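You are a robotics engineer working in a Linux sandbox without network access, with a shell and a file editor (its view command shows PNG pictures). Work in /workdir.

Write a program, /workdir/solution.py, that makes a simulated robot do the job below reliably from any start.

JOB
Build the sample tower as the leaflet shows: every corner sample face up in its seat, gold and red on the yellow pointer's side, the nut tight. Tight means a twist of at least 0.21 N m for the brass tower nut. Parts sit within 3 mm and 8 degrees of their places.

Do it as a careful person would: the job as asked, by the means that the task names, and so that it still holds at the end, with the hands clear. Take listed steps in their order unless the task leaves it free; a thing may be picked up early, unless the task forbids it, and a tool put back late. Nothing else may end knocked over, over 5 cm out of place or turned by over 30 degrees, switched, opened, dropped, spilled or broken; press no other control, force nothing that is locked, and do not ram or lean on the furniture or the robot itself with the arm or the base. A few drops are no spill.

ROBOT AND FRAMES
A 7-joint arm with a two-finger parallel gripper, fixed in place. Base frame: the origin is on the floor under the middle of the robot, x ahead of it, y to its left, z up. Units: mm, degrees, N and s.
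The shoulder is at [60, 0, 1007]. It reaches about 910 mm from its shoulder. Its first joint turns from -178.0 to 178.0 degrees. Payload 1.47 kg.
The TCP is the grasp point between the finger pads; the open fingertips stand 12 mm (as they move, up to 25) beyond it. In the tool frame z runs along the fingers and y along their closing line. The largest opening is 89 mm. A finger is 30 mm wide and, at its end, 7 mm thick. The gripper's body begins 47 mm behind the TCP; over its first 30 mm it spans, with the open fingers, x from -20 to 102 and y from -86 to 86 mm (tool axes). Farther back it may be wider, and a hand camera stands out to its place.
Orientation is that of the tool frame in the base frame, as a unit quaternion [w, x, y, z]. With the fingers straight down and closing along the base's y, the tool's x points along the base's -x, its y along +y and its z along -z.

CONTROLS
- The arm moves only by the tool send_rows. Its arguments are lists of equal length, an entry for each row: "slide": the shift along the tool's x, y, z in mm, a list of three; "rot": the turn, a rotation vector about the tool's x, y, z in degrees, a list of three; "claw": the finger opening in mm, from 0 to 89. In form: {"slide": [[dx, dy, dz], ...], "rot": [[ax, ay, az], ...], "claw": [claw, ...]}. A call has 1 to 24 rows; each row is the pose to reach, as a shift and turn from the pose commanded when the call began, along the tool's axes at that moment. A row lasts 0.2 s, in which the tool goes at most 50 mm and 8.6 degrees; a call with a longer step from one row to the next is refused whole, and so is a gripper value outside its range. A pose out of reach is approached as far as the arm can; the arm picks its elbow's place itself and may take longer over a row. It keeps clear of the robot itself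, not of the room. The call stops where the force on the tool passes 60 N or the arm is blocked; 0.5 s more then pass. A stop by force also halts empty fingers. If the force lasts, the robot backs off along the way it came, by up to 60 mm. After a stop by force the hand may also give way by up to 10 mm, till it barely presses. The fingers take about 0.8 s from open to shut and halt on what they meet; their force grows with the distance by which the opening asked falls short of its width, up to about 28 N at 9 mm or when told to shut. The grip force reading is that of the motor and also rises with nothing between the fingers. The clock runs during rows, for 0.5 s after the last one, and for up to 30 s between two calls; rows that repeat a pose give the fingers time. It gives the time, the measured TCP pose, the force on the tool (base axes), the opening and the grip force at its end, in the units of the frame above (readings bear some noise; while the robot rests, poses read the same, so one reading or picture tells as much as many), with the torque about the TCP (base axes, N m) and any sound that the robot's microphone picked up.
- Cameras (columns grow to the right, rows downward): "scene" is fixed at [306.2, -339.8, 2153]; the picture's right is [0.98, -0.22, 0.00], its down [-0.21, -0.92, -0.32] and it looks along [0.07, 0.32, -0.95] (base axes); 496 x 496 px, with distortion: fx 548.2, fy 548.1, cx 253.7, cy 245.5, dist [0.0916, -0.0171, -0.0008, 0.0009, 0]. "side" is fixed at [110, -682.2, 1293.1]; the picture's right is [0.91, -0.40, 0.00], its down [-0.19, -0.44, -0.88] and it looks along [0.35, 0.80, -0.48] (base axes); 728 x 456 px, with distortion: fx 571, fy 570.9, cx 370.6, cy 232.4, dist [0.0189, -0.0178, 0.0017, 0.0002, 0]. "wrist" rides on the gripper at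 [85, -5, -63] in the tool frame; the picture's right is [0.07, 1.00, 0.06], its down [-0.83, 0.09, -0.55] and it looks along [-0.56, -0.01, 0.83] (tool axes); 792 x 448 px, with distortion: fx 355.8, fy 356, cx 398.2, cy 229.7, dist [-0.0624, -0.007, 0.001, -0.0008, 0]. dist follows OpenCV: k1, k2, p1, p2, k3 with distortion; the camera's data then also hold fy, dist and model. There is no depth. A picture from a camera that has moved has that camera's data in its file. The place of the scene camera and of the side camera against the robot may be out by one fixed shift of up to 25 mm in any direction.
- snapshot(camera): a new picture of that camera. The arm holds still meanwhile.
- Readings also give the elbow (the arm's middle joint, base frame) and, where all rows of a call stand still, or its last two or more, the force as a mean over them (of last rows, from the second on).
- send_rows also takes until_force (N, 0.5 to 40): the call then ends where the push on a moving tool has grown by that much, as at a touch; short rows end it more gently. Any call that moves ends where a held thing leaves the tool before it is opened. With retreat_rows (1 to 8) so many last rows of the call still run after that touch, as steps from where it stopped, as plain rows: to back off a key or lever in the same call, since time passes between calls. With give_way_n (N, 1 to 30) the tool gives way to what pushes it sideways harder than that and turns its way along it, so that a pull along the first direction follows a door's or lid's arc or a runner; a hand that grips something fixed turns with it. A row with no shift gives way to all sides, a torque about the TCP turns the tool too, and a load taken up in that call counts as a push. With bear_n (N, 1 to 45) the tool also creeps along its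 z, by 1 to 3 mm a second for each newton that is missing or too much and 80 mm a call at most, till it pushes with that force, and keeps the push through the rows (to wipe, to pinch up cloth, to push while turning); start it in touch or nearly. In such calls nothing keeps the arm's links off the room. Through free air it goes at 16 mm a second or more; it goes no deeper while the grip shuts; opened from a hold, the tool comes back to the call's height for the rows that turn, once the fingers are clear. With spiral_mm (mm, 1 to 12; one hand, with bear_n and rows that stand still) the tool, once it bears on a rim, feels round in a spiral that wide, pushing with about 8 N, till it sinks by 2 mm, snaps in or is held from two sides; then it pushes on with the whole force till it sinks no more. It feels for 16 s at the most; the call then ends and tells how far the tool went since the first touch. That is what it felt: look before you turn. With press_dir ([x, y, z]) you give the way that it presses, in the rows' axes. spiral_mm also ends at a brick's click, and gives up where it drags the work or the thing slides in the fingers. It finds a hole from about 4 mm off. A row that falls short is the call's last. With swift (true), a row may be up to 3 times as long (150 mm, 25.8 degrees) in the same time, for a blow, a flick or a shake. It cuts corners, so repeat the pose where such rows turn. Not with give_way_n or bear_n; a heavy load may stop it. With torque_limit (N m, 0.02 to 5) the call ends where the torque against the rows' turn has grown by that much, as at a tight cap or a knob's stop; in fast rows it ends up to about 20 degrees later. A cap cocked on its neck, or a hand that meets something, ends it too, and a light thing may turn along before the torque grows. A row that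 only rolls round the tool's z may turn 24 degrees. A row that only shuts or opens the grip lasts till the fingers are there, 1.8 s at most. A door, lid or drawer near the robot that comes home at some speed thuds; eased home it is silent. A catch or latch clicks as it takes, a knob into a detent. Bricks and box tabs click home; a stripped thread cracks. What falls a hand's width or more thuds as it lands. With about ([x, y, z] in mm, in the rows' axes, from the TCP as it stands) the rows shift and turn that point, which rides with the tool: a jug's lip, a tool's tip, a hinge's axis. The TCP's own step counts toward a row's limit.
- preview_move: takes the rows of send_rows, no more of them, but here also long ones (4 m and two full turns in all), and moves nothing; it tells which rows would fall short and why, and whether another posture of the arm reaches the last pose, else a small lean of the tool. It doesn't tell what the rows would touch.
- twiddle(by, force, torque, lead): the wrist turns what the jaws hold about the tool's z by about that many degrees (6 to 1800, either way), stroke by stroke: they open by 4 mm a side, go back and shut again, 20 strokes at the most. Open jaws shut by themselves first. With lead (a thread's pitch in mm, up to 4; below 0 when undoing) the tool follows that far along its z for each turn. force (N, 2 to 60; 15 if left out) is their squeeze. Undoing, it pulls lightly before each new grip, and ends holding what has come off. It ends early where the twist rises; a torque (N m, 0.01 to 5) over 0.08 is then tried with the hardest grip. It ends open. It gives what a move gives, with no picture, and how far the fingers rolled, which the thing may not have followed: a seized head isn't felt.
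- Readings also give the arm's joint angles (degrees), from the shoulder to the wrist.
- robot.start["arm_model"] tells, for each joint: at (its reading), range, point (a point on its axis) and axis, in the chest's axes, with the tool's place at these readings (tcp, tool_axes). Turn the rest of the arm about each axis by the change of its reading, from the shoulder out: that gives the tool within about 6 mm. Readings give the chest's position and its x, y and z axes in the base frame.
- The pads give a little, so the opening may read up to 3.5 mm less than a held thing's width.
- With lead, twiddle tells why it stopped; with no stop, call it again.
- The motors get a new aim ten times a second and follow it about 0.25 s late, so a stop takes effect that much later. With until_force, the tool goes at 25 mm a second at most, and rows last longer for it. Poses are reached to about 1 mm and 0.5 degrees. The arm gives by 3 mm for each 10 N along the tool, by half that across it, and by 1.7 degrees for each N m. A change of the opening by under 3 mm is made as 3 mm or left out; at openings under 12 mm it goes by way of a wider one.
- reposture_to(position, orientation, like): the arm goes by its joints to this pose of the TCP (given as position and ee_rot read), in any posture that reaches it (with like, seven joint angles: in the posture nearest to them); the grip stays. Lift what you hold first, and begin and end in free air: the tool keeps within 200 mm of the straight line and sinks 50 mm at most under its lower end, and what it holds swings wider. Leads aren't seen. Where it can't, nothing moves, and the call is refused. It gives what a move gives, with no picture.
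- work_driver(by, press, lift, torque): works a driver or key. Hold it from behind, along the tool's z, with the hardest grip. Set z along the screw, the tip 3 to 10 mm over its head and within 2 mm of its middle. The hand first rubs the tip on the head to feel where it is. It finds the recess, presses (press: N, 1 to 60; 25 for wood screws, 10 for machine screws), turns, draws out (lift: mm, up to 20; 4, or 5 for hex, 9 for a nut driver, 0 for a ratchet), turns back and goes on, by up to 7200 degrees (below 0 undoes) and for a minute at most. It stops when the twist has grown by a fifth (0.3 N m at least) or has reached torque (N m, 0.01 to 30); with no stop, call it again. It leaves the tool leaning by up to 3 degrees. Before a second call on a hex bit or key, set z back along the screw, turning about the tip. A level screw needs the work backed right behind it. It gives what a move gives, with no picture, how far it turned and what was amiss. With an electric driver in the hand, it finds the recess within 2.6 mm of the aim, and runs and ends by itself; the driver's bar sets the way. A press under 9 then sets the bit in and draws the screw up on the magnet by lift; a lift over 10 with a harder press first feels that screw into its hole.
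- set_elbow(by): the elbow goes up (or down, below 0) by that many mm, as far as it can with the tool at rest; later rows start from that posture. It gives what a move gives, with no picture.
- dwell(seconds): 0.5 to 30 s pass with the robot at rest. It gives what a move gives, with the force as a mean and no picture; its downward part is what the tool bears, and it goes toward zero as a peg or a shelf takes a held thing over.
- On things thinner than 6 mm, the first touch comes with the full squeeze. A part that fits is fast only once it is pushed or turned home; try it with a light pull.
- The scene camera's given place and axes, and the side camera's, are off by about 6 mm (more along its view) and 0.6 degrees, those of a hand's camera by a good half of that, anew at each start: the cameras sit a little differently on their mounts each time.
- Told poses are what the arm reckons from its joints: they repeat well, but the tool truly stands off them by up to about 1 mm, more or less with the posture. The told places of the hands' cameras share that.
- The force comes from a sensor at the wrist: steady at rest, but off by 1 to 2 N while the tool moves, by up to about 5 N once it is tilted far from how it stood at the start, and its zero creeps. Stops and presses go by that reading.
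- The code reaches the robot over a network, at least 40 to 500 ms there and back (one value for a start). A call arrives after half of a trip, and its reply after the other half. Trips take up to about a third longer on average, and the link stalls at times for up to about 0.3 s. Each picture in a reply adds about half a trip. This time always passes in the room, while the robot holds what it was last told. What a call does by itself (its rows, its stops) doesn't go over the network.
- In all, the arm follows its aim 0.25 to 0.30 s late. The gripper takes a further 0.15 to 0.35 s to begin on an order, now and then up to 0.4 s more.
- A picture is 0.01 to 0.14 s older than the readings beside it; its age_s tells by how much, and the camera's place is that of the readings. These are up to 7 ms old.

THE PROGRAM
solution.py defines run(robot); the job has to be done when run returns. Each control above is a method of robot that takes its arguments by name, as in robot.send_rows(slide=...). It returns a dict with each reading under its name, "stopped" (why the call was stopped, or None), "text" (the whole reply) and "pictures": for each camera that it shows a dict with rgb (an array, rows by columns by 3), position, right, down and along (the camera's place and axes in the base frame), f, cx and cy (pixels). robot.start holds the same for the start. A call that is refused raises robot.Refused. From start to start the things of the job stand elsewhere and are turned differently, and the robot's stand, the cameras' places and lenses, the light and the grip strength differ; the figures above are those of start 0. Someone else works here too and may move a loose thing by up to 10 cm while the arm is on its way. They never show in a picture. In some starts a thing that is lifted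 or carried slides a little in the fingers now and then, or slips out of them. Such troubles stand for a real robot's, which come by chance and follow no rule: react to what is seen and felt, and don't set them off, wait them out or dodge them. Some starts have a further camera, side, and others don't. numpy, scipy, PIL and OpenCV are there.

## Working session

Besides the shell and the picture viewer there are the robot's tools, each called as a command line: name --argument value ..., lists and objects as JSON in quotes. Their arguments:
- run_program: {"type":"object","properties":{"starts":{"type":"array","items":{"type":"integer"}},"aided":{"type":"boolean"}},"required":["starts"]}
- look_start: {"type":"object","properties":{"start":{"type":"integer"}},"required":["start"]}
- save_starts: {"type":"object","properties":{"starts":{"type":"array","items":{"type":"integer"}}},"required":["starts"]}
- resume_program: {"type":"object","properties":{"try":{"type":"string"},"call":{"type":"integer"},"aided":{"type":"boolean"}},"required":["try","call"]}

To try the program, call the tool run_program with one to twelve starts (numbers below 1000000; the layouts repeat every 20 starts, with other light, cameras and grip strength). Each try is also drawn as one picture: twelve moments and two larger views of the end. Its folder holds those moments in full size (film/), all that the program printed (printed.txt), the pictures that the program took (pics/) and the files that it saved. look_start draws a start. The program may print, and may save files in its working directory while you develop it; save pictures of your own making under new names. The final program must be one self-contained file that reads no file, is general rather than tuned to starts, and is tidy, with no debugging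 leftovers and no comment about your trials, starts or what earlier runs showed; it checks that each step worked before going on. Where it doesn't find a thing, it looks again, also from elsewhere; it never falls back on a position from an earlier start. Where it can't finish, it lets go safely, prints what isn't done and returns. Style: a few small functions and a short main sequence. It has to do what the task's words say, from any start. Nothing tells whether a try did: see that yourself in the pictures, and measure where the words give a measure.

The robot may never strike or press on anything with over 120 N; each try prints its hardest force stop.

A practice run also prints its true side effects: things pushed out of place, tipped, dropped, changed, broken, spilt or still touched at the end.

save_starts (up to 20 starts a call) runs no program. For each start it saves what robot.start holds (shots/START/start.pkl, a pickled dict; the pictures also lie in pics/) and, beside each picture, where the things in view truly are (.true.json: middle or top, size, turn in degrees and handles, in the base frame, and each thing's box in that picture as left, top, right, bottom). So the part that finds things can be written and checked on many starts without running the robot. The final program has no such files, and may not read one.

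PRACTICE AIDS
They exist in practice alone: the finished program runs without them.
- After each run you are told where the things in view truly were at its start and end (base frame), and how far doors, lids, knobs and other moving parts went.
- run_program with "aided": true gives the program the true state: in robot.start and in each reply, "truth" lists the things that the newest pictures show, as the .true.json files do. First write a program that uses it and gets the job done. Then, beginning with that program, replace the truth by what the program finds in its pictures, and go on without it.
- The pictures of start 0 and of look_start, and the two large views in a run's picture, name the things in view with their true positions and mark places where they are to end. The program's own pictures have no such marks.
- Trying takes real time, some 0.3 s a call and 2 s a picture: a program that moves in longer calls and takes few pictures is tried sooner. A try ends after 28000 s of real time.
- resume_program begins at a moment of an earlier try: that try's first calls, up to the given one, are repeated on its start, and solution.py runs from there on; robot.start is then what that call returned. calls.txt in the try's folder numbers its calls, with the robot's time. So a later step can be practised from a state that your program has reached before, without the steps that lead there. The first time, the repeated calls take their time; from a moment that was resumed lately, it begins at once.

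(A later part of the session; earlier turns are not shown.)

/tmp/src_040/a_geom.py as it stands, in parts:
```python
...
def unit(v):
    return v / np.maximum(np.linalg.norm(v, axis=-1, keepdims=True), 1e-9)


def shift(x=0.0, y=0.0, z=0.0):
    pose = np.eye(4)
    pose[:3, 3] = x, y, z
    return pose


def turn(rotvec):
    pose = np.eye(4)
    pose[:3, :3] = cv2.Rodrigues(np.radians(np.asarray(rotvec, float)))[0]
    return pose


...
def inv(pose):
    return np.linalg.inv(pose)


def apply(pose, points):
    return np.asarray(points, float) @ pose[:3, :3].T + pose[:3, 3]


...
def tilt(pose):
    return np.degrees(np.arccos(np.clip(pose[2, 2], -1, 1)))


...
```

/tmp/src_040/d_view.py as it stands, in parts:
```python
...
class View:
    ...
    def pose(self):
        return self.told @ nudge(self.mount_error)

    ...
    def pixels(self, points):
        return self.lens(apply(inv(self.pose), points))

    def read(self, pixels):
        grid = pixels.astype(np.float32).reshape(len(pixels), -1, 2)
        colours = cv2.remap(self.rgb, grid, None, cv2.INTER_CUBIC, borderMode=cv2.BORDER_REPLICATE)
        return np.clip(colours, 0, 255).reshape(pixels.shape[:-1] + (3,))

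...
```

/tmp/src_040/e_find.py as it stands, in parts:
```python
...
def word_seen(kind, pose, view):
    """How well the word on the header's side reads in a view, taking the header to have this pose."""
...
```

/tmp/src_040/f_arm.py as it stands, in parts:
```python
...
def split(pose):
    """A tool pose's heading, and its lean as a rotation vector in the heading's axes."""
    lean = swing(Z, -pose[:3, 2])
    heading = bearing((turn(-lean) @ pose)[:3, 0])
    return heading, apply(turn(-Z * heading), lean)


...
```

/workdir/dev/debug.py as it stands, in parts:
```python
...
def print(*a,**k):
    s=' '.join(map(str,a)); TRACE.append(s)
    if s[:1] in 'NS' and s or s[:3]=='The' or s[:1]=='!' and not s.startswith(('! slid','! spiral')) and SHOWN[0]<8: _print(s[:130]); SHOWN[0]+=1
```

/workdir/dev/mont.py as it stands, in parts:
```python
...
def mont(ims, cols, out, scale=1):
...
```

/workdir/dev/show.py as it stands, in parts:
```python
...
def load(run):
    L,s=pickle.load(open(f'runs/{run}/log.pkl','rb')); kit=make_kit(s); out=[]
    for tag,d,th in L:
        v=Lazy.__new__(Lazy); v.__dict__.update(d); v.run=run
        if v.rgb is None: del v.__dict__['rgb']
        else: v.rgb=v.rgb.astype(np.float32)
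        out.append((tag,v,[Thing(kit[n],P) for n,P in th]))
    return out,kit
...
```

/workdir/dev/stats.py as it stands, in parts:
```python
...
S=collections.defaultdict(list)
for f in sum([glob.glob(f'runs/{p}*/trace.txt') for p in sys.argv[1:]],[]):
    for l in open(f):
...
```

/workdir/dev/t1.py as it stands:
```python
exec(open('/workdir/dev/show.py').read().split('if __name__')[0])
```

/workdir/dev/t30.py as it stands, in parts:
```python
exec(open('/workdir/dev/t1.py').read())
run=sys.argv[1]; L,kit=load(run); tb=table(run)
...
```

run_program --starts '[502,503,506,507,509,510,511,512,515,516,517,519]'

```text
start 502: the program ran to its end; ended at 1552 s after 689 calls; force stops 0; side effects: none; picture: runs/040_start502/film.png
truly, at the start (base frame, mm): tower foot middle [545.0, 250.0, 847.0], turned -178.0 degrees; black sleeve middle [477.0, 682.0, 769.0], turned 6.0 degrees; large tier middle [655.0, 591.0, 769.0], turned 86.0 degrees; large gold corner sample middle [618.0, 32.0, 765.0], turned -47.0 degrees; large red corner sample middle [540.0, 49.0, 765.0], turned -29.0 degrees; large blue corner sample middle [445.0, 4.0, 765.0], turned 123.0 degrees; large white corner sample middle [686.0, 23.0, 765.0], turned -97.0 degrees; black sleeve middle [577.0, 486.0, 769.0], turned -50.0 degrees; medium tier middle [476.0, 428.0, 769.0], turned 89.0 degrees; medium gold corner sample middle [617.0, -66.0, 765.0], turned -77.0 degrees; medium red corner sample middle [456.0, -95.0, 765.0], turned 146.0 degrees; medium blue corner sample middle [676.0, -113.0, 765.0], turned 159.0 degrees; medium white corner sample middle [525.0, -109.0, 765.0], turned 121.0 degrees; black sleeve middle [474.0, 524.0, 769.0], turned 28.0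 degrees; small tier middle [683.0, 428.0, 769.0], turned -176.0 degrees; small gold corner sample middle [463.0, -212.0, 764.0], turned 149.0 degrees
truly, at the end (base frame, mm): tower foot middle [487.0, 247.0, 847.0], turned -179.0 degrees; black sleeve middle [488.0, 232.0, 873.0], turned 8.0 degrees; large tier middle [488.0, 233.0, 801.0], turned 1.0 degrees; large gold corner sample middle [533.0, 279.0, 804.0], turned -180.0 degrees; large red corner sample middle [441.0, 278.0, 804.0], turned -89.0 degrees; large blue corner sample middle [442.0, 187.0, 804.0], turned 2.0 degrees; large white corner sample middle [534.0, 188.0, 804.0], turned 91.0 degrees; black sleeve middle [488.0, 232.0, 825.0], turned -67.0 degrees; medium tier middle [488.0, 233.0, 849.0], turned 2.0 degrees; medium gold corner sample middle [524.0, 271.0, 852.0], turned -178.0 degrees; medium red corner sample middle [449.0, 268.0, 852.0], turned -88.0 degrees; medium blue corner sample middle [452.0, 194.0, 852.0], turned 2.0 degrees; medium white corner sample middle [526.0, 197.0, 852.0], turned 93.0 degrees; black sleeve middle [487.0, 233.0, 777.0], turned 24.0 degrees; small tier middle [488.0, 233.0, 897.0], turned 93.0 degrees; small gold corner sample middle [515.0, 263.0, 899.0], turned -177.0 degrees
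! tower search [-3.  58.1  0.   0.   0.   0.5] 0.92 @47
! regrasp large tier 0.00 0.00 [582.  594.2 757. ] [ 0.  0. 38.] @82
! not there medium white sample [834.2 501.5 765.9] @301
! not there medium white sample [ 900.1 -271.7  780.5] @310
! overview for medium white sample @310
! regrasp small white sample 16.26 0.00 [ 558.  -101.8  757. ] [ 0.  0. 38.] @495
The tower is built and the nut is tight.
wall 1555 cpu 101

start 503: the program ran to its end; ended at 1564 s after 606 calls; force stops 0; side effects: none; picture: runs/040_start503/film.png
truly, at the start (base frame, mm): tower foot middle [522.0, 67.0, 838.0], turned 65.0 degrees; black sleeve middle [530.0, 496.0, 765.0], turned 94.0 degrees; large tier middle [707.0, 397.0, 765.0], turned -43.0 degrees; large gold corner sample middle [456.0, -112.0, 762.0], turned -54.0 degrees; large red corner sample middle [640.0, -169.0, 760.0], turned 28.0 degrees; large blue corner sample middle [526.0, -124.0, 762.0], turned -53.0 degrees; large white corner sample middle [348.0, -85.0, 762.0], turned 109.0 degrees; black sleeve middle [468.0, 431.0, 765.0], turned 177.0 degrees; medium tier middle [471.0, 270.0, 765.0], turned 169.0 degrees; medium gold corner sample middle [341.0, -229.0, 762.0], turned -40.0 degrees; medium red corner sample middle [470.0, -267.0, 762.0], turned 129.0 degrees; medium blue corner sample middle [428.0, -236.0, 762.0], turned -55.0 degrees; medium white corner sample middle [552.0, -306.0, 762.0], turned -131.0 degrees; black sleeve middle [434.0, 391.0, 765.0], turned -81.0 degrees; small tier middle [609.0, 252.0, 765.0], turned 78.0 degrees; small gold corner sample middle [260.0, -331.0, 758.0], turned 78.0 degrees
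truly, at the end (base frame, mm): tower foot middle [522.0, 68.0, 838.0], turned 65.0 degrees; black sleeve middle [510.0, 72.0, 773.0], turned 56.0 degrees; large tier middle [510.0, 74.0, 795.0], turned -26.0 degrees; large gold corner sample middle [530.0, 16.0, 798.0], turned 64.0 degrees; large red corner sample middle [569.0, 94.0, 798.0], turned 154.0 degrees; large blue corner sample middle [491.0, 131.0, 798.0], turned -116.0 degrees; large white corner sample middle [452.0, 54.0, 798.0], turned -26.0 degrees; black sleeve middle [510.0, 73.0, 818.0], turned 137.0 degrees; medium tier middle [510.0, 74.0, 840.0], turned 155.0 degrees; medium gold corner sample middle [527.0, 28.0, 842.0], turned 65.0 degrees; medium red corner sample middle [557.0, 90.0, 842.0], turned 155.0 degrees; medium blue corner sample middle [494.0, 120.0, 842.0], turned -115.0 degrees; medium white corner sample middle [464.0, 57.0, 842.0], turned -25.0 degrees; black sleeve middle [511.0, 73.0, 863.0], turned -119.0 degrees; small tier middle [510.0, 74.0, 885.0], turned -25.0 degrees; small gold corner sample middle [523.0, 38.0, 887.0], turned 65.0 degrees
! 1279.60 nut : the nut is no longer where it was [512. 374. 818.] 43.20 @549
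The tower is built and the nut is tight.
wall 1541 cpu 100

start 506: the program ran to its end; ended at 1311 s after 600 calls; force stops 0; side effects: none; picture: runs/040_start506/film.png
truly, at the start (base frame, mm): tower foot middle [629.0, 26.0, 829.0], turned 76.0 degrees; black sleeve middle [496.0, 499.0, 753.0], turned -136.0 degrees; large tier middle [688.0, 388.0, 753.0], turned 84.0 degrees; large gold corner sample middle [591.0, -117.0, 750.0], turned 10.0 degrees; large red corner sample middle [633.0, -189.0, 750.0], turned 58.0 degrees; large blue corner sample middle [496.0, -130.0, 750.0], turned 126.0 degrees; large white corner sample middle [445.0, -75.0, 750.0], turned -56.0 degrees; black sleeve middle [481.0, 467.0, 753.0], turned 135.0 degrees; medium tier middle [500.0, 260.0, 753.0], turned 85.0 degrees; medium gold corner sample middle [549.0, -259.0, 750.0], turned -66.0 degrees; medium red corner sample middle [621.0, -294.0, 750.0], turned -78.0 degrees; medium blue corner sample middle [373.0, -171.0, 750.0], turned 73.0 degrees; medium white corner sample middle [478.0, -222.0, 750.0], turned -101.0 degrees; black sleeve middle [559.0, 355.0, 753.0], turned 5.0 degrees; small tier middle [698.0, 226.0, 753.0], turned 85.0 degrees; small gold corner sample middle [579.0, -362.0, 749.0], turned -135.0 degrees
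truly, at the end (base frame, mm): tower foot middle [613.0, 31.0, 829.0], turned 76.0 degrees; black sleeve middle [599.0, 34.0, 854.0], turned -176.0 degrees; large tier middle [599.0, 34.0, 785.0], turned 77.0 degrees; large gold corner sample middle [633.0, -19.0, 788.0], turned 77.0 degrees; large red corner sample middle [652.0, 68.0, 788.0], turned 167.0 degrees; large blue corner sample middle [566.0, 87.0, 788.0], turned -102.0 degrees; large white corner sample middle [546.0, 1.0, 788.0], turned -13.0 degrees; black sleeve middle [599.0, 34.0, 808.0], turned 112.0 degrees; medium tier middle [599.0, 35.0, 831.0], turned 75.0 degrees; medium gold corner sample middle [625.0, -9.0, 834.0], turned 76.0 degrees; medium red corner sample middle [643.0, 60.0, 834.0], turned 164.0 degrees; medium blue corner sample middle [573.0, 78.0, 834.0], turned -104.0 degrees; medium white corner sample middle [555.0, 9.0, 834.0], turned -15.0 degrees; black sleeve middle [598.0, 35.0, 762.0], turned -20.0 degrees; small tier middle [599.0, 35.0, 877.0], turned -14.0 degrees; small gold corner sample middle [620.0, 1.0, 879.0], turned 77.0 degrees
! tower search [-16.5   1.6   0.    0.    0.    1. ] 0.87 @45
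! 895.10 small blue sample : the small blue sample is no longer where it was [ 353. -303.  808.] 56.70 @446
The tower is built and the nut is tight.
wall 1332 cpu 96

start 507: the program ran to its end; ended at 1428 s after 645 calls; force stops 0; side effects: none; picture: runs/040_start507/film.png
truly, at the start (base frame, mm): tower foot middle [385.0, 195.0, 835.0], turned -91.0 degrees; black sleeve middle [184.0, 596.0, 753.0], turned -171.0 degrees; large tier middle [403.0, 551.0, 762.0], turned 104.0 degrees; large gold corner sample middle [509.0, 52.0, 760.0], turned 133.0 degrees; large red corner sample middle [439.0, 39.0, 760.0], turned 142.0 degrees; large blue corner sample middle [314.0, 28.0, 760.0], turned 155.0 degrees; large white corner sample middle [377.0, 13.0, 760.0], turned 111.0 degrees; black sleeve middle [213.0, 512.0, 762.0], turned -157.0 degrees; medium tier middle [280.0, 344.0, 762.0], turned 108.0 degrees; medium gold corner sample middle [399.0, -85.0, 759.0], turned 128.0 degrees; medium red corner sample middle [355.0, -86.0, 759.0], turned -51.0 degrees; medium blue corner sample middle [477.0, -53.0, 759.0], turned -38.0 degrees; medium white corner sample middle [555.0, -42.0, 759.0], turned -46.0 degrees; black sleeve middle [211.0, 453.0, 762.0], turned 95.0 degrees; small tier middle [477.0, 401.0, 762.0], turned 107.0 degrees; small gold corner sample middle [293.0, -227.0, 752.0], turned 26.0 degrees
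truly, at the end (base frame, mm): tower foot middle [385.0, 195.0, 835.0], turned -91.0 degrees; black sleeve middle [399.0, 194.0, 815.0], turned -156.0 degrees; large tier middle [399.0, 195.0, 792.0], turned 179.0 degrees; large gold corner sample middle [357.0, 237.0, 795.0], turned -90.0 degrees; large red corner sample middle [356.0, 153.0, 795.0], turned -1.0 degrees; large blue corner sample middle [442.0, 151.0, 795.0], turned 90.0 degrees; large white corner sample middle [443.0, 236.0, 795.0], turned 179.0 degrees; black sleeve middle [399.0, 195.0, 859.0], turned 159.0 degrees; medium tier middle [399.0, 194.0, 837.0], turned 89.0 degrees; medium gold corner sample middle [366.0, 229.0, 839.0], turned -91.0 degrees; medium red corner sample middle [364.0, 161.0, 839.0], turned -1.0 degrees; medium blue corner sample middle [433.0, 160.0, 839.0], turned 89.0 degrees; medium white corner sample middle [434.0, 229.0, 839.0], turned 179.0 degrees; black sleeve middle [398.0, 195.0, 770.0], turned 66.0 degrees; small tier middle [399.0, 195.0, 881.0], turned 88.0 degrees; small gold corner sample middle [373.0, 222.0, 883.0], turned -91.0 degrees
! 351.70 large red sample : the large red sample is no longer where it was [456.  26. 814.] 80.80 @162
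! not there large red sample [438.6  39.2 759.3] @179
! not there small white sample [663.6 397.  759.3] @437
! not there small white sample [725.1 740.3 756.8] @437
! overview for small white sample @437
The tower is built and the nut is tight.
wall 1529 cpu 140

start 509: the program ran to its end; ended at 1225 s after 575 calls; force stops 0; side effects: none; picture: runs/040_start509/film.png
truly, at the start (base frame, mm): tower foot middle [484.0, 231.0, 841.0], turned 8.0 degrees; black sleeve middle [199.0, 609.0, 767.0], turned 70.0 degrees; large tier middle [394.0, 589.0, 767.0], turned 102.0 degrees; large gold corner sample middle [512.0, 66.0, 763.0], turned -50.0 degrees; large red corner sample middle [581.0, 110.0, 763.0], turned -157.0 degrees; large blue corner sample middle [432.0, 52.0, 763.0], turned -40.0 degrees; large white corner sample middle [343.0, 12.0, 763.0], turned 134.0 degrees; black sleeve middle [184.0, 560.0, 767.0], turned 163.0 degrees; medium tier middle [220.0, 385.0, 767.0], turned -70.0 degrees; medium gold corner sample middle [364.0, -99.0, 763.0], turned 74.0 degrees; medium red corner sample middle [439.0, -105.0, 763.0], turned 110.0 degrees; medium blue corner sample middle [542.0, -90.0, 763.0], turned -54.0 degrees; medium white corner sample middle [608.0, -26.0, 763.0], turned -32.0 degrees; black sleeve middle [210.0, 486.0, 767.0], turned -123.0 degrees; small tier middle [459.0, 431.0, 767.0], turned 105.0 degrees; small gold corner sample middle [544.0, -164.0, 762.0], turned 32.0 degrees
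truly, at the end (base frame, mm): tower foot middle [484.0, 231.0, 841.0], turned 8.0 degrees; black sleeve middle [481.0, 245.0, 774.0], turned 17.0 degrees; large tier middle [482.0, 245.0, 797.0], turned 97.0 degrees; large gold corner sample middle [444.0, 196.0, 800.0], turned 7.0 degrees; large red corner sample middle [530.0, 207.0, 800.0], turned 98.0 degrees; large blue corner sample middle [520.0, 294.0, 800.0], turned -173.0 degrees; large white corner sample middle [434.0, 283.0, 800.0], turned -83.0 degrees; black sleeve middle [482.0, 245.0, 866.0], turned 109.0 degrees; medium tier middle [482.0, 244.0, 843.0], turned -83.0 degrees; medium gold corner sample middle [451.0, 205.0, 845.0], turned 7.0 degrees; medium red corner sample middle [522.0, 214.0, 845.0], turned 97.0 degrees; medium blue corner sample middle [513.0, 284.0, 845.0], turned -173.0 degrees; medium white corner sample middle [443.0, 275.0, 845.0], turned -83.0 degrees; black sleeve middle [481.0, 245.0, 820.0], turned -163.0 degrees; small tier middle [482.0, 245.0, 889.0], turned 98.0 degrees; small gold corner sample middle [459.0, 214.0, 891.0], turned 8.0 degrees
The tower is built and the nut is tight.
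wall 1230 cpu 76

start 510: the program ran to its end; ended at 1562 s after 663 calls; force stops 0; side effects: none; picture: runs/040_start510/film.png
truly, at the start (base frame, mm): tower foot middle [519.0, 73.0, 843.0], turned -114.0 degrees; black sleeve middle [448.0, 493.0, 766.0], turned -131.0 degrees; large tier middle [665.0, 379.0, 766.0], turned 85.0 degrees; large gold corner sample middle [437.0, -100.0, 763.0], turned -46.0 degrees; large red corner sample middle [350.0, -68.0, 763.0], turned 60.0 degrees; large blue corner sample middle [507.0, -114.0, 763.0], turned -39.0 degrees; large white corner sample middle [587.0, -112.0, 763.0], turned -35.0 degrees; black sleeve middle [457.0, 431.0, 766.0], turned -19.0 degrees; medium tier middle [436.0, 282.0, 766.0], turned 159.0 degrees; medium gold corner sample middle [566.0, -228.0, 762.0], turned 159.0 degrees; medium red corner sample middle [326.0, -172.0, 762.0], turned 147.0 degrees; medium blue corner sample middle [397.0, -219.0, 762.0], turned 104.0 degrees; medium white corner sample middle [486.0, -213.0, 762.0], turned 100.0 degrees; black sleeve middle [454.0, 380.0, 766.0], turned -100.0 degrees; small tier middle [588.0, 227.0, 766.0], turned 3.0 degrees; small gold corner sample middle [318.0, -319.0, 762.0], turned -2.0 degrees
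truly, at the end (base frame, mm): tower foot middle [519.0, 73.0, 843.0], turned -115.0 degrees; black sleeve middle [532.0, 66.0, 774.0], turned 175.0 degrees; large tier middle [533.0, 66.0, 798.0], turned 65.0 degrees; large gold corner sample middle [511.0, 126.0, 801.0], turned -115.0 degrees; large red corner sample middle [473.0, 45.0, 801.0], turned -25.0 degrees; large blue corner sample middle [555.0, 7.0, 801.0], turned 65.0 degrees; large white corner sample middle [592.0, 88.0, 801.0], turned 155.0 degrees; black sleeve middle [533.0, 66.0, 868.0], turned -59.0 degrees; medium tier middle [532.0, 66.0, 845.0], turned 155.0 degrees; medium gold corner sample middle [516.0, 115.0, 847.0], turned -115.0 degrees; medium red corner sample middle [484.0, 50.0, 847.0], turned -26.0 degrees; medium blue corner sample middle [550.0, 18.0, 847.0], turned 65.0 degrees; medium white corner sample middle [580.0, 84.0, 847.0], turned 155.0 degrees; black sleeve middle [533.0, 67.0, 821.0], turned -140.0 degrees; small tier middle [532.0, 66.0, 892.0], turned -25.0 degrees; small gold corner sample middle [519.0, 103.0, 894.0], turned -115.0 degrees
! not in place @129
! 861.00 medium gold sample : the medium gold sample is no longer where it was [ 571. -211.  820.] 70.80 @384
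! not there medium gold sample [ 564.9 -228.6  760.7] @400
! not there small gold sample [366.2 312.6 763.8] @555
! not there small gold sample [340.4 393.6 761.3] @559
! overview for small gold sample @559
The tower is built and the nut is tight.
wall 1477 cpu 120

start 511: the program ran to its end; ended at 1621 s after 691 calls; force stops 0; side effects: none; picture: runs/040_start511/film.png
truly, at the start (base frame, mm): tower foot middle [596.0, 203.0, 823.0], turned -103.0 degrees; black sleeve middle [397.0, 604.0, 741.0], turned 160.0 degrees; large tier middle [664.0, 530.0, 751.0], turned 71.0 degrees; large gold corner sample middle [521.0, 46.0, 747.0], turned 137.0 degrees; large red corner sample middle [707.0, 52.0, 747.0], turned 176.0 degrees; large blue corner sample middle [632.0, 26.0, 747.0], turned -16.0 degrees; large white corner sample middle [433.0, 29.0, 747.0], turned 151.0 degrees; black sleeve middle [582.0, 447.0, 751.0], turned 6.0 degrees; medium tier middle [462.0, 439.0, 751.0], turned -21.0 degrees; medium gold corner sample middle [596.0, -98.0, 747.0], turned 10.0 degrees; medium red corner sample middle [682.0, -126.0, 747.0], turned 99.0 degrees; medium blue corner sample middle [494.0, -67.0, 747.0], turned 143.0 degrees; medium white corner sample middle [436.0, -87.0, 747.0], turned 80.0 degrees; black sleeve middle [452.0, 580.0, 751.0], turned 3.0 degrees; small tier middle [643.0, 372.0, 751.0], turned -18.0 degrees; small gold corner sample middle [422.0, -197.0, 746.0], turned -93.0 degrees
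truly, at the end (base frame, mm): tower foot middle [595.0, 202.0, 823.0], turned -103.0 degrees; black sleeve middle [608.0, 199.0, 848.0], turned 116.0 degrees; large tier middle [609.0, 199.0, 781.0], turned 77.0 degrees; large gold corner sample middle [577.0, 250.0, 783.0], turned -103.0 degrees; large red corner sample middle [558.0, 167.0, 783.0], turned -12.0 degrees; large blue corner sample middle [641.0, 147.0, 783.0], turned 77.0 degrees; large white corner sample middle [661.0, 231.0, 783.0], turned 167.0 degrees; black sleeve middle [609.0, 200.0, 803.0], turned -5.0 degrees; medium tier middle [609.0, 199.0, 825.0], turned -12.0 degrees; medium gold corner sample middle [582.0, 240.0, 828.0], turned -103.0 degrees; medium red corner sample middle [568.0, 172.0, 828.0], turned -11.0 degrees; medium blue corner sample middle [635.0, 159.0, 828.0], turned 79.0 degrees; medium white corner sample middle [650.0, 225.0, 828.0], turned 168.0 degrees; black sleeve middle [609.0, 199.0, 758.0], turned -36.0 degrees; small tier middle [609.0, 199.0, 870.0], turned -13.0 degrees; small gold corner sample middle [589.0, 231.0, 872.0], turned -103.0 degrees
! not in place @216
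! not in place @248
! not in place @434
The tower is built and the nut is tight.
wall 1578 cpu 127

start 512: the program ran to its end; ended at 1373 s after 585 calls; force stops 0; side effects: none; picture: runs/040_start512/film.png
truly, at the start (base frame, mm): tower foot middle [530.0, 19.0, 840.0], turned -74.0 degrees; black sleeve middle [382.0, 452.0, 761.0], turned 5.0 degrees; large tier middle [614.0, 373.0, 761.0], turned 75.0 degrees; large gold corner sample middle [453.0, -148.0, 759.0], turned 98.0 degrees; large red corner sample middle [556.0, -167.0, 759.0], turned -10.0 degrees; large blue corner sample middle [333.0, -117.0, 759.0], turned 104.0 degrees; large white corner sample middle [401.0, -130.0, 759.0], turned 109.0 degrees; black sleeve middle [402.0, 427.0, 761.0], turned 112.0 degrees; medium tier middle [412.0, 235.0, 761.0], turned 89.0 degrees; medium gold corner sample middle [466.0, -256.0, 758.0], turned -52.0 degrees; medium red corner sample middle [324.0, -186.0, 758.0], turned 61.0 degrees; medium blue corner sample middle [387.0, -252.0, 758.0], turned -66.0 degrees; medium white corner sample middle [525.0, -304.0, 758.0], turned -37.0 degrees; black sleeve middle [371.0, 388.0, 761.0], turned -105.0 degrees; small tier middle [603.0, 198.0, 761.0], turned 67.0 degrees; small gold corner sample middle [493.0, -384.0, 758.0], turned -67.0 degrees
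truly, at the end (base frame, mm): tower foot middle [530.0, 19.0, 840.0], turned -74.0 degrees; black sleeve middle [544.0, 23.0, 818.0], turned -53.0 degrees; large tier middle [544.0, 23.0, 794.0], turned 106.0 degrees; large gold corner sample middle [488.0, 55.0, 797.0], turned -74.0 degrees; large red corner sample middle [513.0, -33.0, 797.0], turned 16.0 degrees; large blue corner sample middle [601.0, -8.0, 797.0], turned 106.0 degrees; large white corner sample middle [576.0, 80.0, 797.0], turned -165.0 degrees; black sleeve middle [545.0, 23.0, 865.0], turned 66.0 degrees; medium tier middle [544.0, 23.0, 842.0], turned 15.0 degrees; medium gold corner sample middle [500.0, 49.0, 844.0], turned -75.0 degrees; medium red corner sample middle [519.0, -22.0, 844.0], turned 15.0 degrees; medium blue corner sample middle [590.0, -3.0, 844.0], turned 105.0 degrees; medium white corner sample middle [571.0, 68.0, 844.0], turned -165.0 degrees; black sleeve middle [544.0, 22.0, 770.0], turned -141.0 degrees; small tier middle [544.0, 23.0, 889.0], turned 15.0 degrees; small gold corner sample middle [509.0, 43.0, 891.0], turned -75.0 degrees
The tower is built and the nut is tight.
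wall 1420 cpu 87

start 515: the program ran to its end; ended at 1343 s after 625 calls; force stops 0; side effects: none; picture: runs/040_start515/film.png
truly, at the start (base frame, mm): tower foot middle [577.0, 267.0, 842.0], turned -92.0 degrees; black sleeve middle [280.0, 639.0, 766.0], turned 142.0 degrees; large tier middle [507.0, 645.0, 766.0], turned -163.0 degrees; large gold corner sample middle [532.0, 76.0, 763.0], turned -30.0 degrees; large red corner sample middle [711.0, 110.0, 762.0], turned -130.0 degrees; large blue corner sample middle [595.0, 97.0, 763.0], turned -15.0 degrees; large white corner sample middle [466.0, 59.0, 763.0], turned -30.0 degrees; black sleeve middle [289.0, 559.0, 766.0], turned 176.0 degrees; medium tier middle [387.0, 430.0, 766.0], turned -70.0 degrees; medium gold corner sample middle [697.0, -26.0, 763.0], turned -75.0 degrees; medium red corner sample middle [563.0, -34.0, 763.0], turned -30.0 degrees; medium blue corner sample middle [620.0, 3.0, 763.0], turned -5.0 degrees; medium white corner sample middle [496.0, -47.0, 763.0], turned -9.0 degrees; black sleeve middle [293.0, 495.0, 766.0], turned -160.0 degrees; small tier middle [581.0, 463.0, 766.0], turned 121.0 degrees; small gold corner sample middle [487.0, -181.0, 762.0], turned 84.0 degrees
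truly, at the end (base frame, mm): tower foot middle [577.0, 267.0, 842.0], turned -92.0 degrees; black sleeve middle [590.0, 267.0, 775.0], turned 67.0 degrees; large tier middle [591.0, 267.0, 798.0], turned 177.0 degrees; large gold corner sample middle [549.0, 313.0, 801.0], turned -93.0 degrees; large red corner sample middle [544.0, 225.0, 801.0], turned -2.0 degrees; large blue corner sample middle [633.0, 221.0, 801.0], turned 88.0 degrees; large white corner sample middle [637.0, 309.0, 801.0], turned 177.0 degrees; black sleeve middle [591.0, 267.0, 821.0], turned 128.0 degrees; medium tier middle [591.0, 267.0, 844.0], turned -92.0 degrees; medium gold corner sample middle [557.0, 304.0, 846.0], turned -92.0 degrees; medium red corner sample middle [554.0, 232.0, 846.0], turned -2.0 degrees; medium blue corner sample middle [626.0, 230.0, 846.0], turned 88.0 degrees; medium white corner sample middle [628.0, 300.0, 846.0], turned 177.0 degrees; black sleeve middle [591.0, 267.0, 867.0], turned 168.0 degrees; small tier middle [591.0, 266.0, 890.0], turned 88.0 degrees; small gold corner sample middle [564.0, 295.0, 892.0], turned -92.0 degrees
! regrasp small tier 0.00 0.00 [390.1 402.  755.4] [ 0.  0. 38.] @392
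! 921.50 small blue sample : the arm did not get where it should (stopped in row 24: the held thing [663.  42. 824.] 12.60 @463
The tower is built and the nut is tight.
wall 1271 cpu 82

start 516: the program ran to its end; ended at 1440 s after 657 calls; force stops 0; side effects: none; picture: runs/040_start516/film.png
truly, at the start (base frame, mm): tower foot middle [472.0, 335.0, 832.0], turned 16.0 degrees; black sleeve middle [244.0, 762.0, 759.0], turned -139.0 degrees; large tier middle [464.0, 752.0, 759.0], turned -112.0 degrees; large gold corner sample middle [529.0, 156.0, 756.0], turned 134.0 degrees; large red corner sample middle [619.0, 231.0, 756.0], turned -103.0 degrees; large blue corner sample middle [380.0, 121.0, 756.0], turned -171.0 degrees; large white corner sample middle [448.0, 137.0, 756.0], turned 129.0 degrees; black sleeve middle [244.0, 675.0, 759.0], turned -42.0 degrees; medium tier middle [307.0, 537.0, 759.0], turned -94.0 degrees; medium gold corner sample middle [435.0, 26.0, 755.0], turned 112.0 degrees; medium red corner sample middle [508.0, 50.0, 755.0], turned -8.0 degrees; medium blue corner sample middle [556.0, 58.0, 755.0], turned 178.0 degrees; medium white corner sample middle [625.0, 92.0, 755.0], turned -178.0 degrees; black sleeve middle [406.0, 518.0, 759.0], turned 92.0 degrees; small tier middle [496.0, 567.0, 759.0], turned -97.0 degrees; small gold corner sample middle [418.0, -87.0, 755.0], turned 76.0 degrees
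truly, at the end (base frame, mm): tower foot middle [471.0, 336.0, 832.0], turned 15.0 degrees; black sleeve middle [468.0, 350.0, 856.0], turned 176.0 degrees; large tier middle [468.0, 350.0, 789.0], turned -75.0 degrees; large gold corner sample middle [437.0, 298.0, 792.0], turned 16.0 degrees; large red corner sample middle [520.0, 320.0, 792.0], turned 105.0 degrees; large blue corner sample middle [498.0, 402.0, 792.0], turned -166.0 degrees; large white corner sample middle [415.0, 381.0, 792.0], turned -75.0 degrees; black sleeve middle [468.0, 349.0, 766.0], turned -87.0 degrees; medium tier middle [468.0, 350.0, 833.0], turned -166.0 degrees; medium gold corner sample middle [442.0, 308.0, 836.0], turned 14.0 degrees; medium red corner sample middle [509.0, 325.0, 836.0], turned 103.0 degrees; medium blue corner sample middle [493.0, 391.0, 836.0], turned -166.0 degrees; medium white corner sample middle [426.0, 375.0, 836.0], turned -76.0 degrees; black sleeve middle [468.0, 350.0, 811.0], turned 78.0 degrees; small tier middle [468.0, 350.0, 878.0], turned -165.0 degrees; small gold corner sample middle [449.0, 317.0, 880.0], turned 15.0 degrees
! regrasp large tier 0.00 0.00 [462.  738.1 746.9] [ 0.  0. 38.] @76
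! not in place @220
! 1108.00 header : the arm did not get where it should (stopped in row 13: the held thing [452. 473. 997.] 0.00 @577
The tower is built and the nut is tight.
wall 1434 cpu 92

start 517: the program ran to its end; ended at 1670 s after 699 calls; force stops 0; side effects: none; picture: runs/040_start517/film.png
truly, at the start (base frame, mm): tower foot middle [578.0, 98.0, 844.0], turned -108.0 degrees; black sleeve middle [481.0, 572.0, 757.0], turned 63.0 degrees; large tier middle [689.0, 466.0, 766.0], turned 1.0 degrees; large gold corner sample middle [517.0, -87.0, 763.0], turned -59.0 degrees; large red corner sample middle [638.0, -111.0, 763.0], turned 119.0 degrees; large blue corner sample middle [432.0, -39.0, 763.0], turned 63.0 degrees; large white corner sample middle [598.0, -97.0, 763.0], turned -63.0 degrees; black sleeve middle [493.0, 464.0, 766.0], turned 35.0 degrees; medium tier middle [509.0, 295.0, 766.0], turned 83.0 degrees; medium gold corner sample middle [481.0, -222.0, 762.0], turned -61.0 degrees; medium red corner sample middle [633.0, -245.0, 762.0], turned -136.0 degrees; medium blue corner sample middle [554.0, -216.0, 762.0], turned -108.0 degrees; medium white corner sample middle [402.0, -178.0, 762.0], turned -35.0 degrees; black sleeve middle [474.0, 396.0, 766.0], turned -132.0 degrees; small tier middle [733.0, 248.0, 766.0], turned -63.0 degrees; small gold corner sample middle [606.0, -322.0, 762.0], turned 122.0 degrees
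truly, at the end (base frame, mm): tower foot middle [578.0, 98.0, 844.0], turned -108.0 degrees; black sleeve middle [592.0, 94.0, 869.0], turned 20.0 degrees; large tier middle [592.0, 93.0, 798.0], turned -18.0 degrees; large gold corner sample middle [563.0, 151.0, 801.0], turned -108.0 degrees; large red corner sample middle [535.0, 64.0, 801.0], turned -18.0 degrees; large blue corner sample middle [621.0, 36.0, 801.0], turned 71.0 degrees; large white corner sample middle [649.0, 123.0, 801.0], turned 162.0 degrees; black sleeve middle [592.0, 94.0, 822.0], turned 3.0 degrees; medium tier middle [592.0, 94.0, 846.0], turned 72.0 degrees; medium gold corner sample middle [569.0, 140.0, 848.0], turned -108.0 degrees; medium red corner sample middle [546.0, 70.0, 848.0], turned -17.0 degrees; medium blue corner sample middle [615.0, 48.0, 848.0], turned 72.0 degrees; medium white corner sample middle [638.0, 117.0, 848.0], turned 163.0 degrees; black sleeve middle [592.0, 93.0, 775.0], turned -151.0 degrees; small tier middle [592.0, 94.0, 893.0], turned -109.0 degrees; small gold corner sample middle [575.0, 130.0, 895.0], turned -108.0 degrees
! weak medium blue sample at [ 556.9 -217.4  748.9] tilt 0.00 0.66 @279
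! overview for medium blue sample @286
! overview for medium blue sample @334
! weak medium blue sample at [ 557.  -217.2  749.4] tilt 0.00 0.66 @386
! regrasp header 180.00 180.00 [485.9 281.9 780.7] [ 0.  0. 38.] @620
The tower is built and the nut is tight.
wall 1523 cpu 101

start 519: the program ran to its end; ended at 1727 s after 712 calls; force stops 0; side effects: none; picture: runs/040_start519/film.png
truly, at the start (base frame, mm): tower foot middle [549.0, 231.0, 828.0], turned -67.0 degrees; black sleeve middle [293.0, 659.0, 752.0], turned 167.0 degrees; large tier middle [533.0, 606.0, 752.0], turned -177.0 degrees; large gold corner sample middle [439.0, 30.0, 749.0], turned -40.0 degrees; large red corner sample middle [710.0, 72.0, 746.0], turned 17.0 degrees; large blue corner sample middle [579.0, 67.0, 749.0], turned 20.0 degrees; large white corner sample middle [493.0, 31.0, 749.0], turned 153.0 degrees; black sleeve middle [294.0, 478.0, 752.0], turned 25.0 degrees; medium tier middle [436.0, 418.0, 752.0], turned 7.0 degrees; medium gold corner sample middle [447.0, -84.0, 748.0], turned -69.0 degrees; medium red corner sample middle [661.0, -13.0, 748.0], turned 32.0 degrees; medium blue corner sample middle [504.0, -62.0, 748.0], turned 162.0 degrees; medium white corner sample middle [578.0, -70.0, 748.0], turned 148.0 degrees; black sleeve middle [302.0, 429.0, 752.0], turned 11.0 degrees; small tier middle [572.0, 431.0, 752.0], turned 95.0 degrees; small gold corner sample middle [607.0, -135.0, 748.0], turned 117.0 degrees
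truly, at the end (base frame, mm): tower foot middle [548.0, 228.0, 828.0], turned -67.0 degrees; black sleeve middle [560.0, 235.0, 760.0], turned 116.0 degrees; large tier middle [561.0, 234.0, 783.0], turned 113.0 degrees; large gold corner sample middle [503.0, 258.0, 786.0], turned -67.0 degrees; large red corner sample middle [537.0, 175.0, 786.0], turned 23.0 degrees; large blue corner sample middle [618.0, 210.0, 786.0], turned 113.0 degrees; large white corner sample middle [584.0, 291.0, 786.0], turned -157.0 degrees; black sleeve middle [562.0, 234.0, 806.0], turned -11.0 degrees; medium tier middle [561.0, 234.0, 830.0], turned 22.0 degrees; medium gold corner sample middle [513.0, 253.0, 832.0], turned -67.0 degrees; medium red corner sample middle [542.0, 187.0, 832.0], turned 23.0 degrees; medium blue corner sample middle [607.0, 215.0, 832.0], turned 112.0 degrees; medium white corner sample middle [580.0, 281.0, 832.0], turned -158.0 degrees; black sleeve middle [560.0, 235.0, 853.0], turned -26.0 degrees; small tier middle [561.0, 234.0, 876.0], turned 23.0 degrees; small gold corner sample middle [525.0, 249.0, 878.0], turned -67.0 degrees
! weak small white sample at [ 506.2 -157.1  741.4] tilt 0.00 0.68 @399
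! overview for small white sample @399
! not there small white sample [ 860.3 -347.3  743.8] @420
! not there small white sample [583.4 296.5 877.2] @428
! not there small white sample [724.7 595.1 748.6] @452
! not there small white sample [823.7 417.8 770.8] @452
! overview for small white sample @452
! not there small white sample [ 393.  -389.9  754.5] @476
The tower is built and the nut is tight.
wall 1666 cpu 216
```

```bash
cd /workdir; grep -n "header" -B2 -A3 runs/040_start517/trace.txt | cut -c1-170 | head -40; for s in 510 511 516; do grep -n "not in place" -B7 runs/040_start$s/trace.txt | cut -c1-150; done
```

```text
272-  CHECK [-0.2 -0.9 -1.3 -0.5  0.9 -0. ] 0.88 0.50 #211 @614
273- inspect [549.7 499.  766.7] 2 / 2 #213 @620
274:header at [550.1 498.7 780.8] tilt 180.00 0.92 @620
275-  plan inf None 23.57 @620
276:! regrasp header 180.00 180.00 [485.9 281.9 780.7] [ 0.  0. 38.] @620
277-  pre [ 0.5  0.1 -0.1  0.  -0.  -0.2] 0.94 room 30.00 #214 @623
278-  down None [ 0.5 -0.6  0.   0.1 -0.1 -0.1] [ 49.  61.  -6.  55.   6.  65. -75.] @624
279-  route [ 0 -8 -8 -8 -8 -8 -8 -8 -8 -8 -8 -8 -8] 0.00 5 @626
280-  lower True [-0.4 -0.6 -0.2  0.  -0.2  0.1] [ 1.  -0.3  1.7] @628
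281- inspect [486.7 281.8 767.2] 2 / 2 #216 @636
282:header at [486.2 281.3 753.8] tilt 0.00 0.93 @636
283-  plan 0.26 21.44 inf @636
284-  pre [ 0.7 -0.   0.2  0.  -0.  -0. ] 0.94 room 30.00 #217 @639
285-  down None [ 0.3 -0.5  0.4  0.2  0.2 -0.1] [ 53.  24. -20. 119.  13.  39. -21.] @640
37-  lower False [-0.5  0.8  9.3  0.4  0.  -0.3] [-0.2  0.   0.1] @118
38-  inhand [ 0.9 -0.8  0.1 -0.1 -0.1 -0.1] 0.87 70.80 #41 @119
39-  tier [-0.6  0.3  0.5  0.   0.2  0.1] 0.89 #42 @119
40-  lower False [ 0.2 -0.2  0.  -0.1 -0.1  0.1] [-0.1  0.   0.2] @120
41-  tower [ 0.3 -0.4  0.3  0.   0.  -0.6] 0.77 0.89 #44 @129
42-  tier on foot [ 0.2  0.3 40.7  0.1 -1.2 90.1] colour 0.76 0.89 @129
43-  CHECK [ 0.1  0.9  2.   0.4  3.1 -0.2] 0.87 0.50 #45 @129
44:! not in place @129
86-  lower False [-0.4 -0.   9.9  0.   0.2  0.2] [ 0.4  0.3 -0.5] @206
87-  inhand [ 1.  -0.8  0.8 -0.1  0.6  0.1] 0.82 67.10 #71 @207
88-  tier [-0.6  0.  -0.1  0.4 -0.1  0. ] 0.85 #72 @207
89-  lower False [ 0.5 -0.4 -0.8 -0.1 -0.3 -0.4] [0.3 0.2 0.3] @208
90-  tower [-0.2  0.1  0.   0.   0.  -0.4] 0.81 0.89 #74 @216
91-  tier on foot [ 0.2  0.5 38.4 -0.1  0.1 89.8] colour 0.46 0.43 @216
92-  CHECK [ 2.8 -0.9  0.9 -0.2 -0.6  1.8] 0.78 0.50 #75 @216
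93:! not in place @216
--
103-  lower False [ 0.  -0.3 10.5 -0.1 -0.5 -0.2] [ 0.2  0.3 -0.4] @239
104-  inhand [-0.6 -0.4 -0.2 -0.   0.6  0. ] 0.78 67.10 #83 @240
105-  tier [-0.8  0.6  0.3  0.2 -0.1  0.5] 0.81 #84 @240
106-  lower False [ 0.1  0.5 -1.3  0.3  0.3  0.1] [ 0.2 -0.2  0.8] @241
107-  tower [ 0.3  0.2 -0.   0.   0.   0.6] 0.85 0.81 #86 @248
108-  tier on foot [ 0.2  0.3 38.4 -0.  -0.1 89.7] colour 0.32 0.45 @248
109-  CHECK [ 1.9 -0.2  0.9  0.5  0.6  0.6] 0.56 0.50 #87 @248
110:! not in place @248
--
207-  lower False [0.5 0.8 7.5 0.3 0.  0. ] [-0.2  0.6 -0.3] @425
208-  inhand [-0.5 -0.4  0.   0.2  0.7 -0. ] 0.89 53.90 #152 @426
209-  tier [-0.7 -0.2 -0.2  0.1 -0.1 -0.1] 0.79 #153 @426
210-  lower False [-0.  -0.2 -0.3  0.  -0.5 -0.4] [-0.3  0.8  0.7] @427
211-  tower [-0.2  0.2  0.2  0.   0.   0.9] 0.82 0.82 #155 @434
212-  tier on foot [-0.5 -0.2 84.6 -0.1  0.3 89.9] colour 0.46 0.71 @434
213-  CHECK [ 1.  -1.3  2.1 -0.4 -1.  -1.2] 0.72 0.50 #156 @434
214:! not in place @434
90-  lower False [ 0.6  0.5  8.5 -0.2 -0.1 -0.3] [-0.1  0.1 -0.1] @210
91-  inhand [-0.3 -1.1  0.2  0.3  2.  -0.6] 0.88 67.20 #74 @211
92-  tier [-0.7 -0.2  0.3  0.5 -0.4  0. ] 0.94 #75 @211
93-  lower False [-0.3  0.2 -0.4  0.2 -0.2  0. ] [-0.3 -0.2  0.4] @212
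94-  tower [-1.5 -0.2  0.5  0.   0.   0.3] 0.83 0.83 #77 @220
95-  tier on foot [-0.2 -0.2 38.8 -0.6 -0.5 89.9] colour 0.76 0.59 @220
96-  CHECK [-1.6  2.6  0.2 -0.2 -1.5 -0.7] 0.76 0.50 #78 @220
97:! not in place @220
```

```bash
cd /workdir && cat > dev/t33.py <<'EOF'
# header lettering scores over the runs
exec(open('/workdir/dev/t1.py').read())
ims=[]
for d in sorted(sum([glob.glob(f'runs/{p}*') for p in sys.argv[1:]],[])):
    run=d[5:]; L,kit=load(run)
    for l,nxt in itertools.pairwise(open(d+'/trace.txt').read().split('\n')):
        if nxt.lstrip('! weak').startswith('header at') or nxt.startswith('header at'):
            k=int(l.split('#')[1].split()[0]); h=[t for t in L[k][2] if t.kind.form=='header'][0]
            if tilt(h.pose)>135: h.pose=h.pose@shift(z=h.kind.height)@turn(Y*180)
            over=h.pose@shift(z=h.kind.height)@turn(Y*180); out=[]
            for j in (k-1,k):
                v=L[j][1]; facing=-unit(apply(inv(h.pose),v.pose[:3,3]))[1]
                out.append('f%.2f %.2f/%.2f'%(facing,word_seen(h.kind,h.pose,v),word_seen(h.kind,over,v)))
                zs, xs = np.mgrid[26:0:-0.25, -34:34:0.25]
                face = np.stack([xs, np.full_like(xs, -10.35), zs], -1) * h.kind.scale
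                im=v.read(v.pixels(apply(h.pose @ turn(Z * 180 * (facing < 0)), face)))[...,::-1]
                im=np.ascontiguousarray((im*200/np.percentile(im,99)).clip(0,255).astype(np.uint8)); cv2.putText(im,run[-3:]+' '+out[-1],(2,12),0,.4,(0,0,255),1); ims.append(im)
            print(run,'f%d'%v.focal[0],int(tilt(h.pose)),*out)
mont(ims,6,'v/a.png')
EOF
python3 dev/t33.py 039 040
```

```text
039_start400 f257 0 f-0.53 0.66/0.32 f0.46 0.65/0.35
039_start401 f201 0 f-0.01 0.00/0.00 f0.10 0.00/0.00
039_start402 f238 0 f-0.43 0.66/0.35 f0.52 0.68/0.36
039_start403 f172 0 f0.48 0.66/0.30 f-0.13 0.00/0.00
039_start404 f200 0 f-0.13 0.00/0.00 f0.48 0.63/0.32
039_start405 f212 0 f0.09 0.00/0.00 f-0.46 0.69/0.33
039_start408 f212 0 f-0.31 0.00/0.36 f0.45 0.64/0.33
039_start412 f240 0 f0.37 0.62/0.35 f0.12 0.00/0.00
039_start412 f240 90 f-0.85 0.71/0.36 f-0.86 0.72/0.35
039_start412 f240 90 f-0.87 0.70/0.35 f-0.81 0.69/0.33
039_start412 f240 0 f-0.37 0.60/0.27 f0.29 0.00/0.00
039_start413 f260 0 f0.18 0.00/0.00 f-0.42 0.62/0.33
039_start414 f214 0 f0.39 0.60/0.33 f-0.06 0.00/0.00
039_start418 f217 0 f0.44 0.60/0.33 f-0.19 0.00/0.00
040_start502 f184 0 f-0.41 0.54/0.24 f0.26 0.00/0.00
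040_start503 f297 0 f0.42 0.65/0.30 f-0.10 0.00/0.00
040_start506 f191 0 f-0.42 0.56/0.30 f0.45 0.58/0.32
040_start507 f232 0 f-0.31 0.00/0.33 f0.42 0.61/0.26
040_start509 f241 0 f0.44 0.66/0.35 f-0.41 0.68/0.35
040_start510 f195 0 f-0.51 0.67/0.34 f0.42 0.57/0.23
040_start511 f236 0 f0.46 0.64/0.34 f-0.29 0.00/0.00
040_start512 f193 0 f0.27 0.00/0.00 f0.15 0.00/0.00
040_start515 f223 0 f-0.08 0.00/0.00 f0.42 0.65/0.34
040_start516 f179 0 f-0.39 0.63/0.32 f0.32 0.00/0.25
040_start516 f179 0 f0.22 0.00/0.00 f-0.43 0.60/0.31
040_start517 f251 0 f-0.33 0.00/0.33 f0.02 0.00/0.00
040_start517 f251 0 f-0.47 0.65/0.34 f0.44 0.69/0.31
040_start519 f232 0 f-0.33 0.00/0.30 f0.39 0.60/0.32
```

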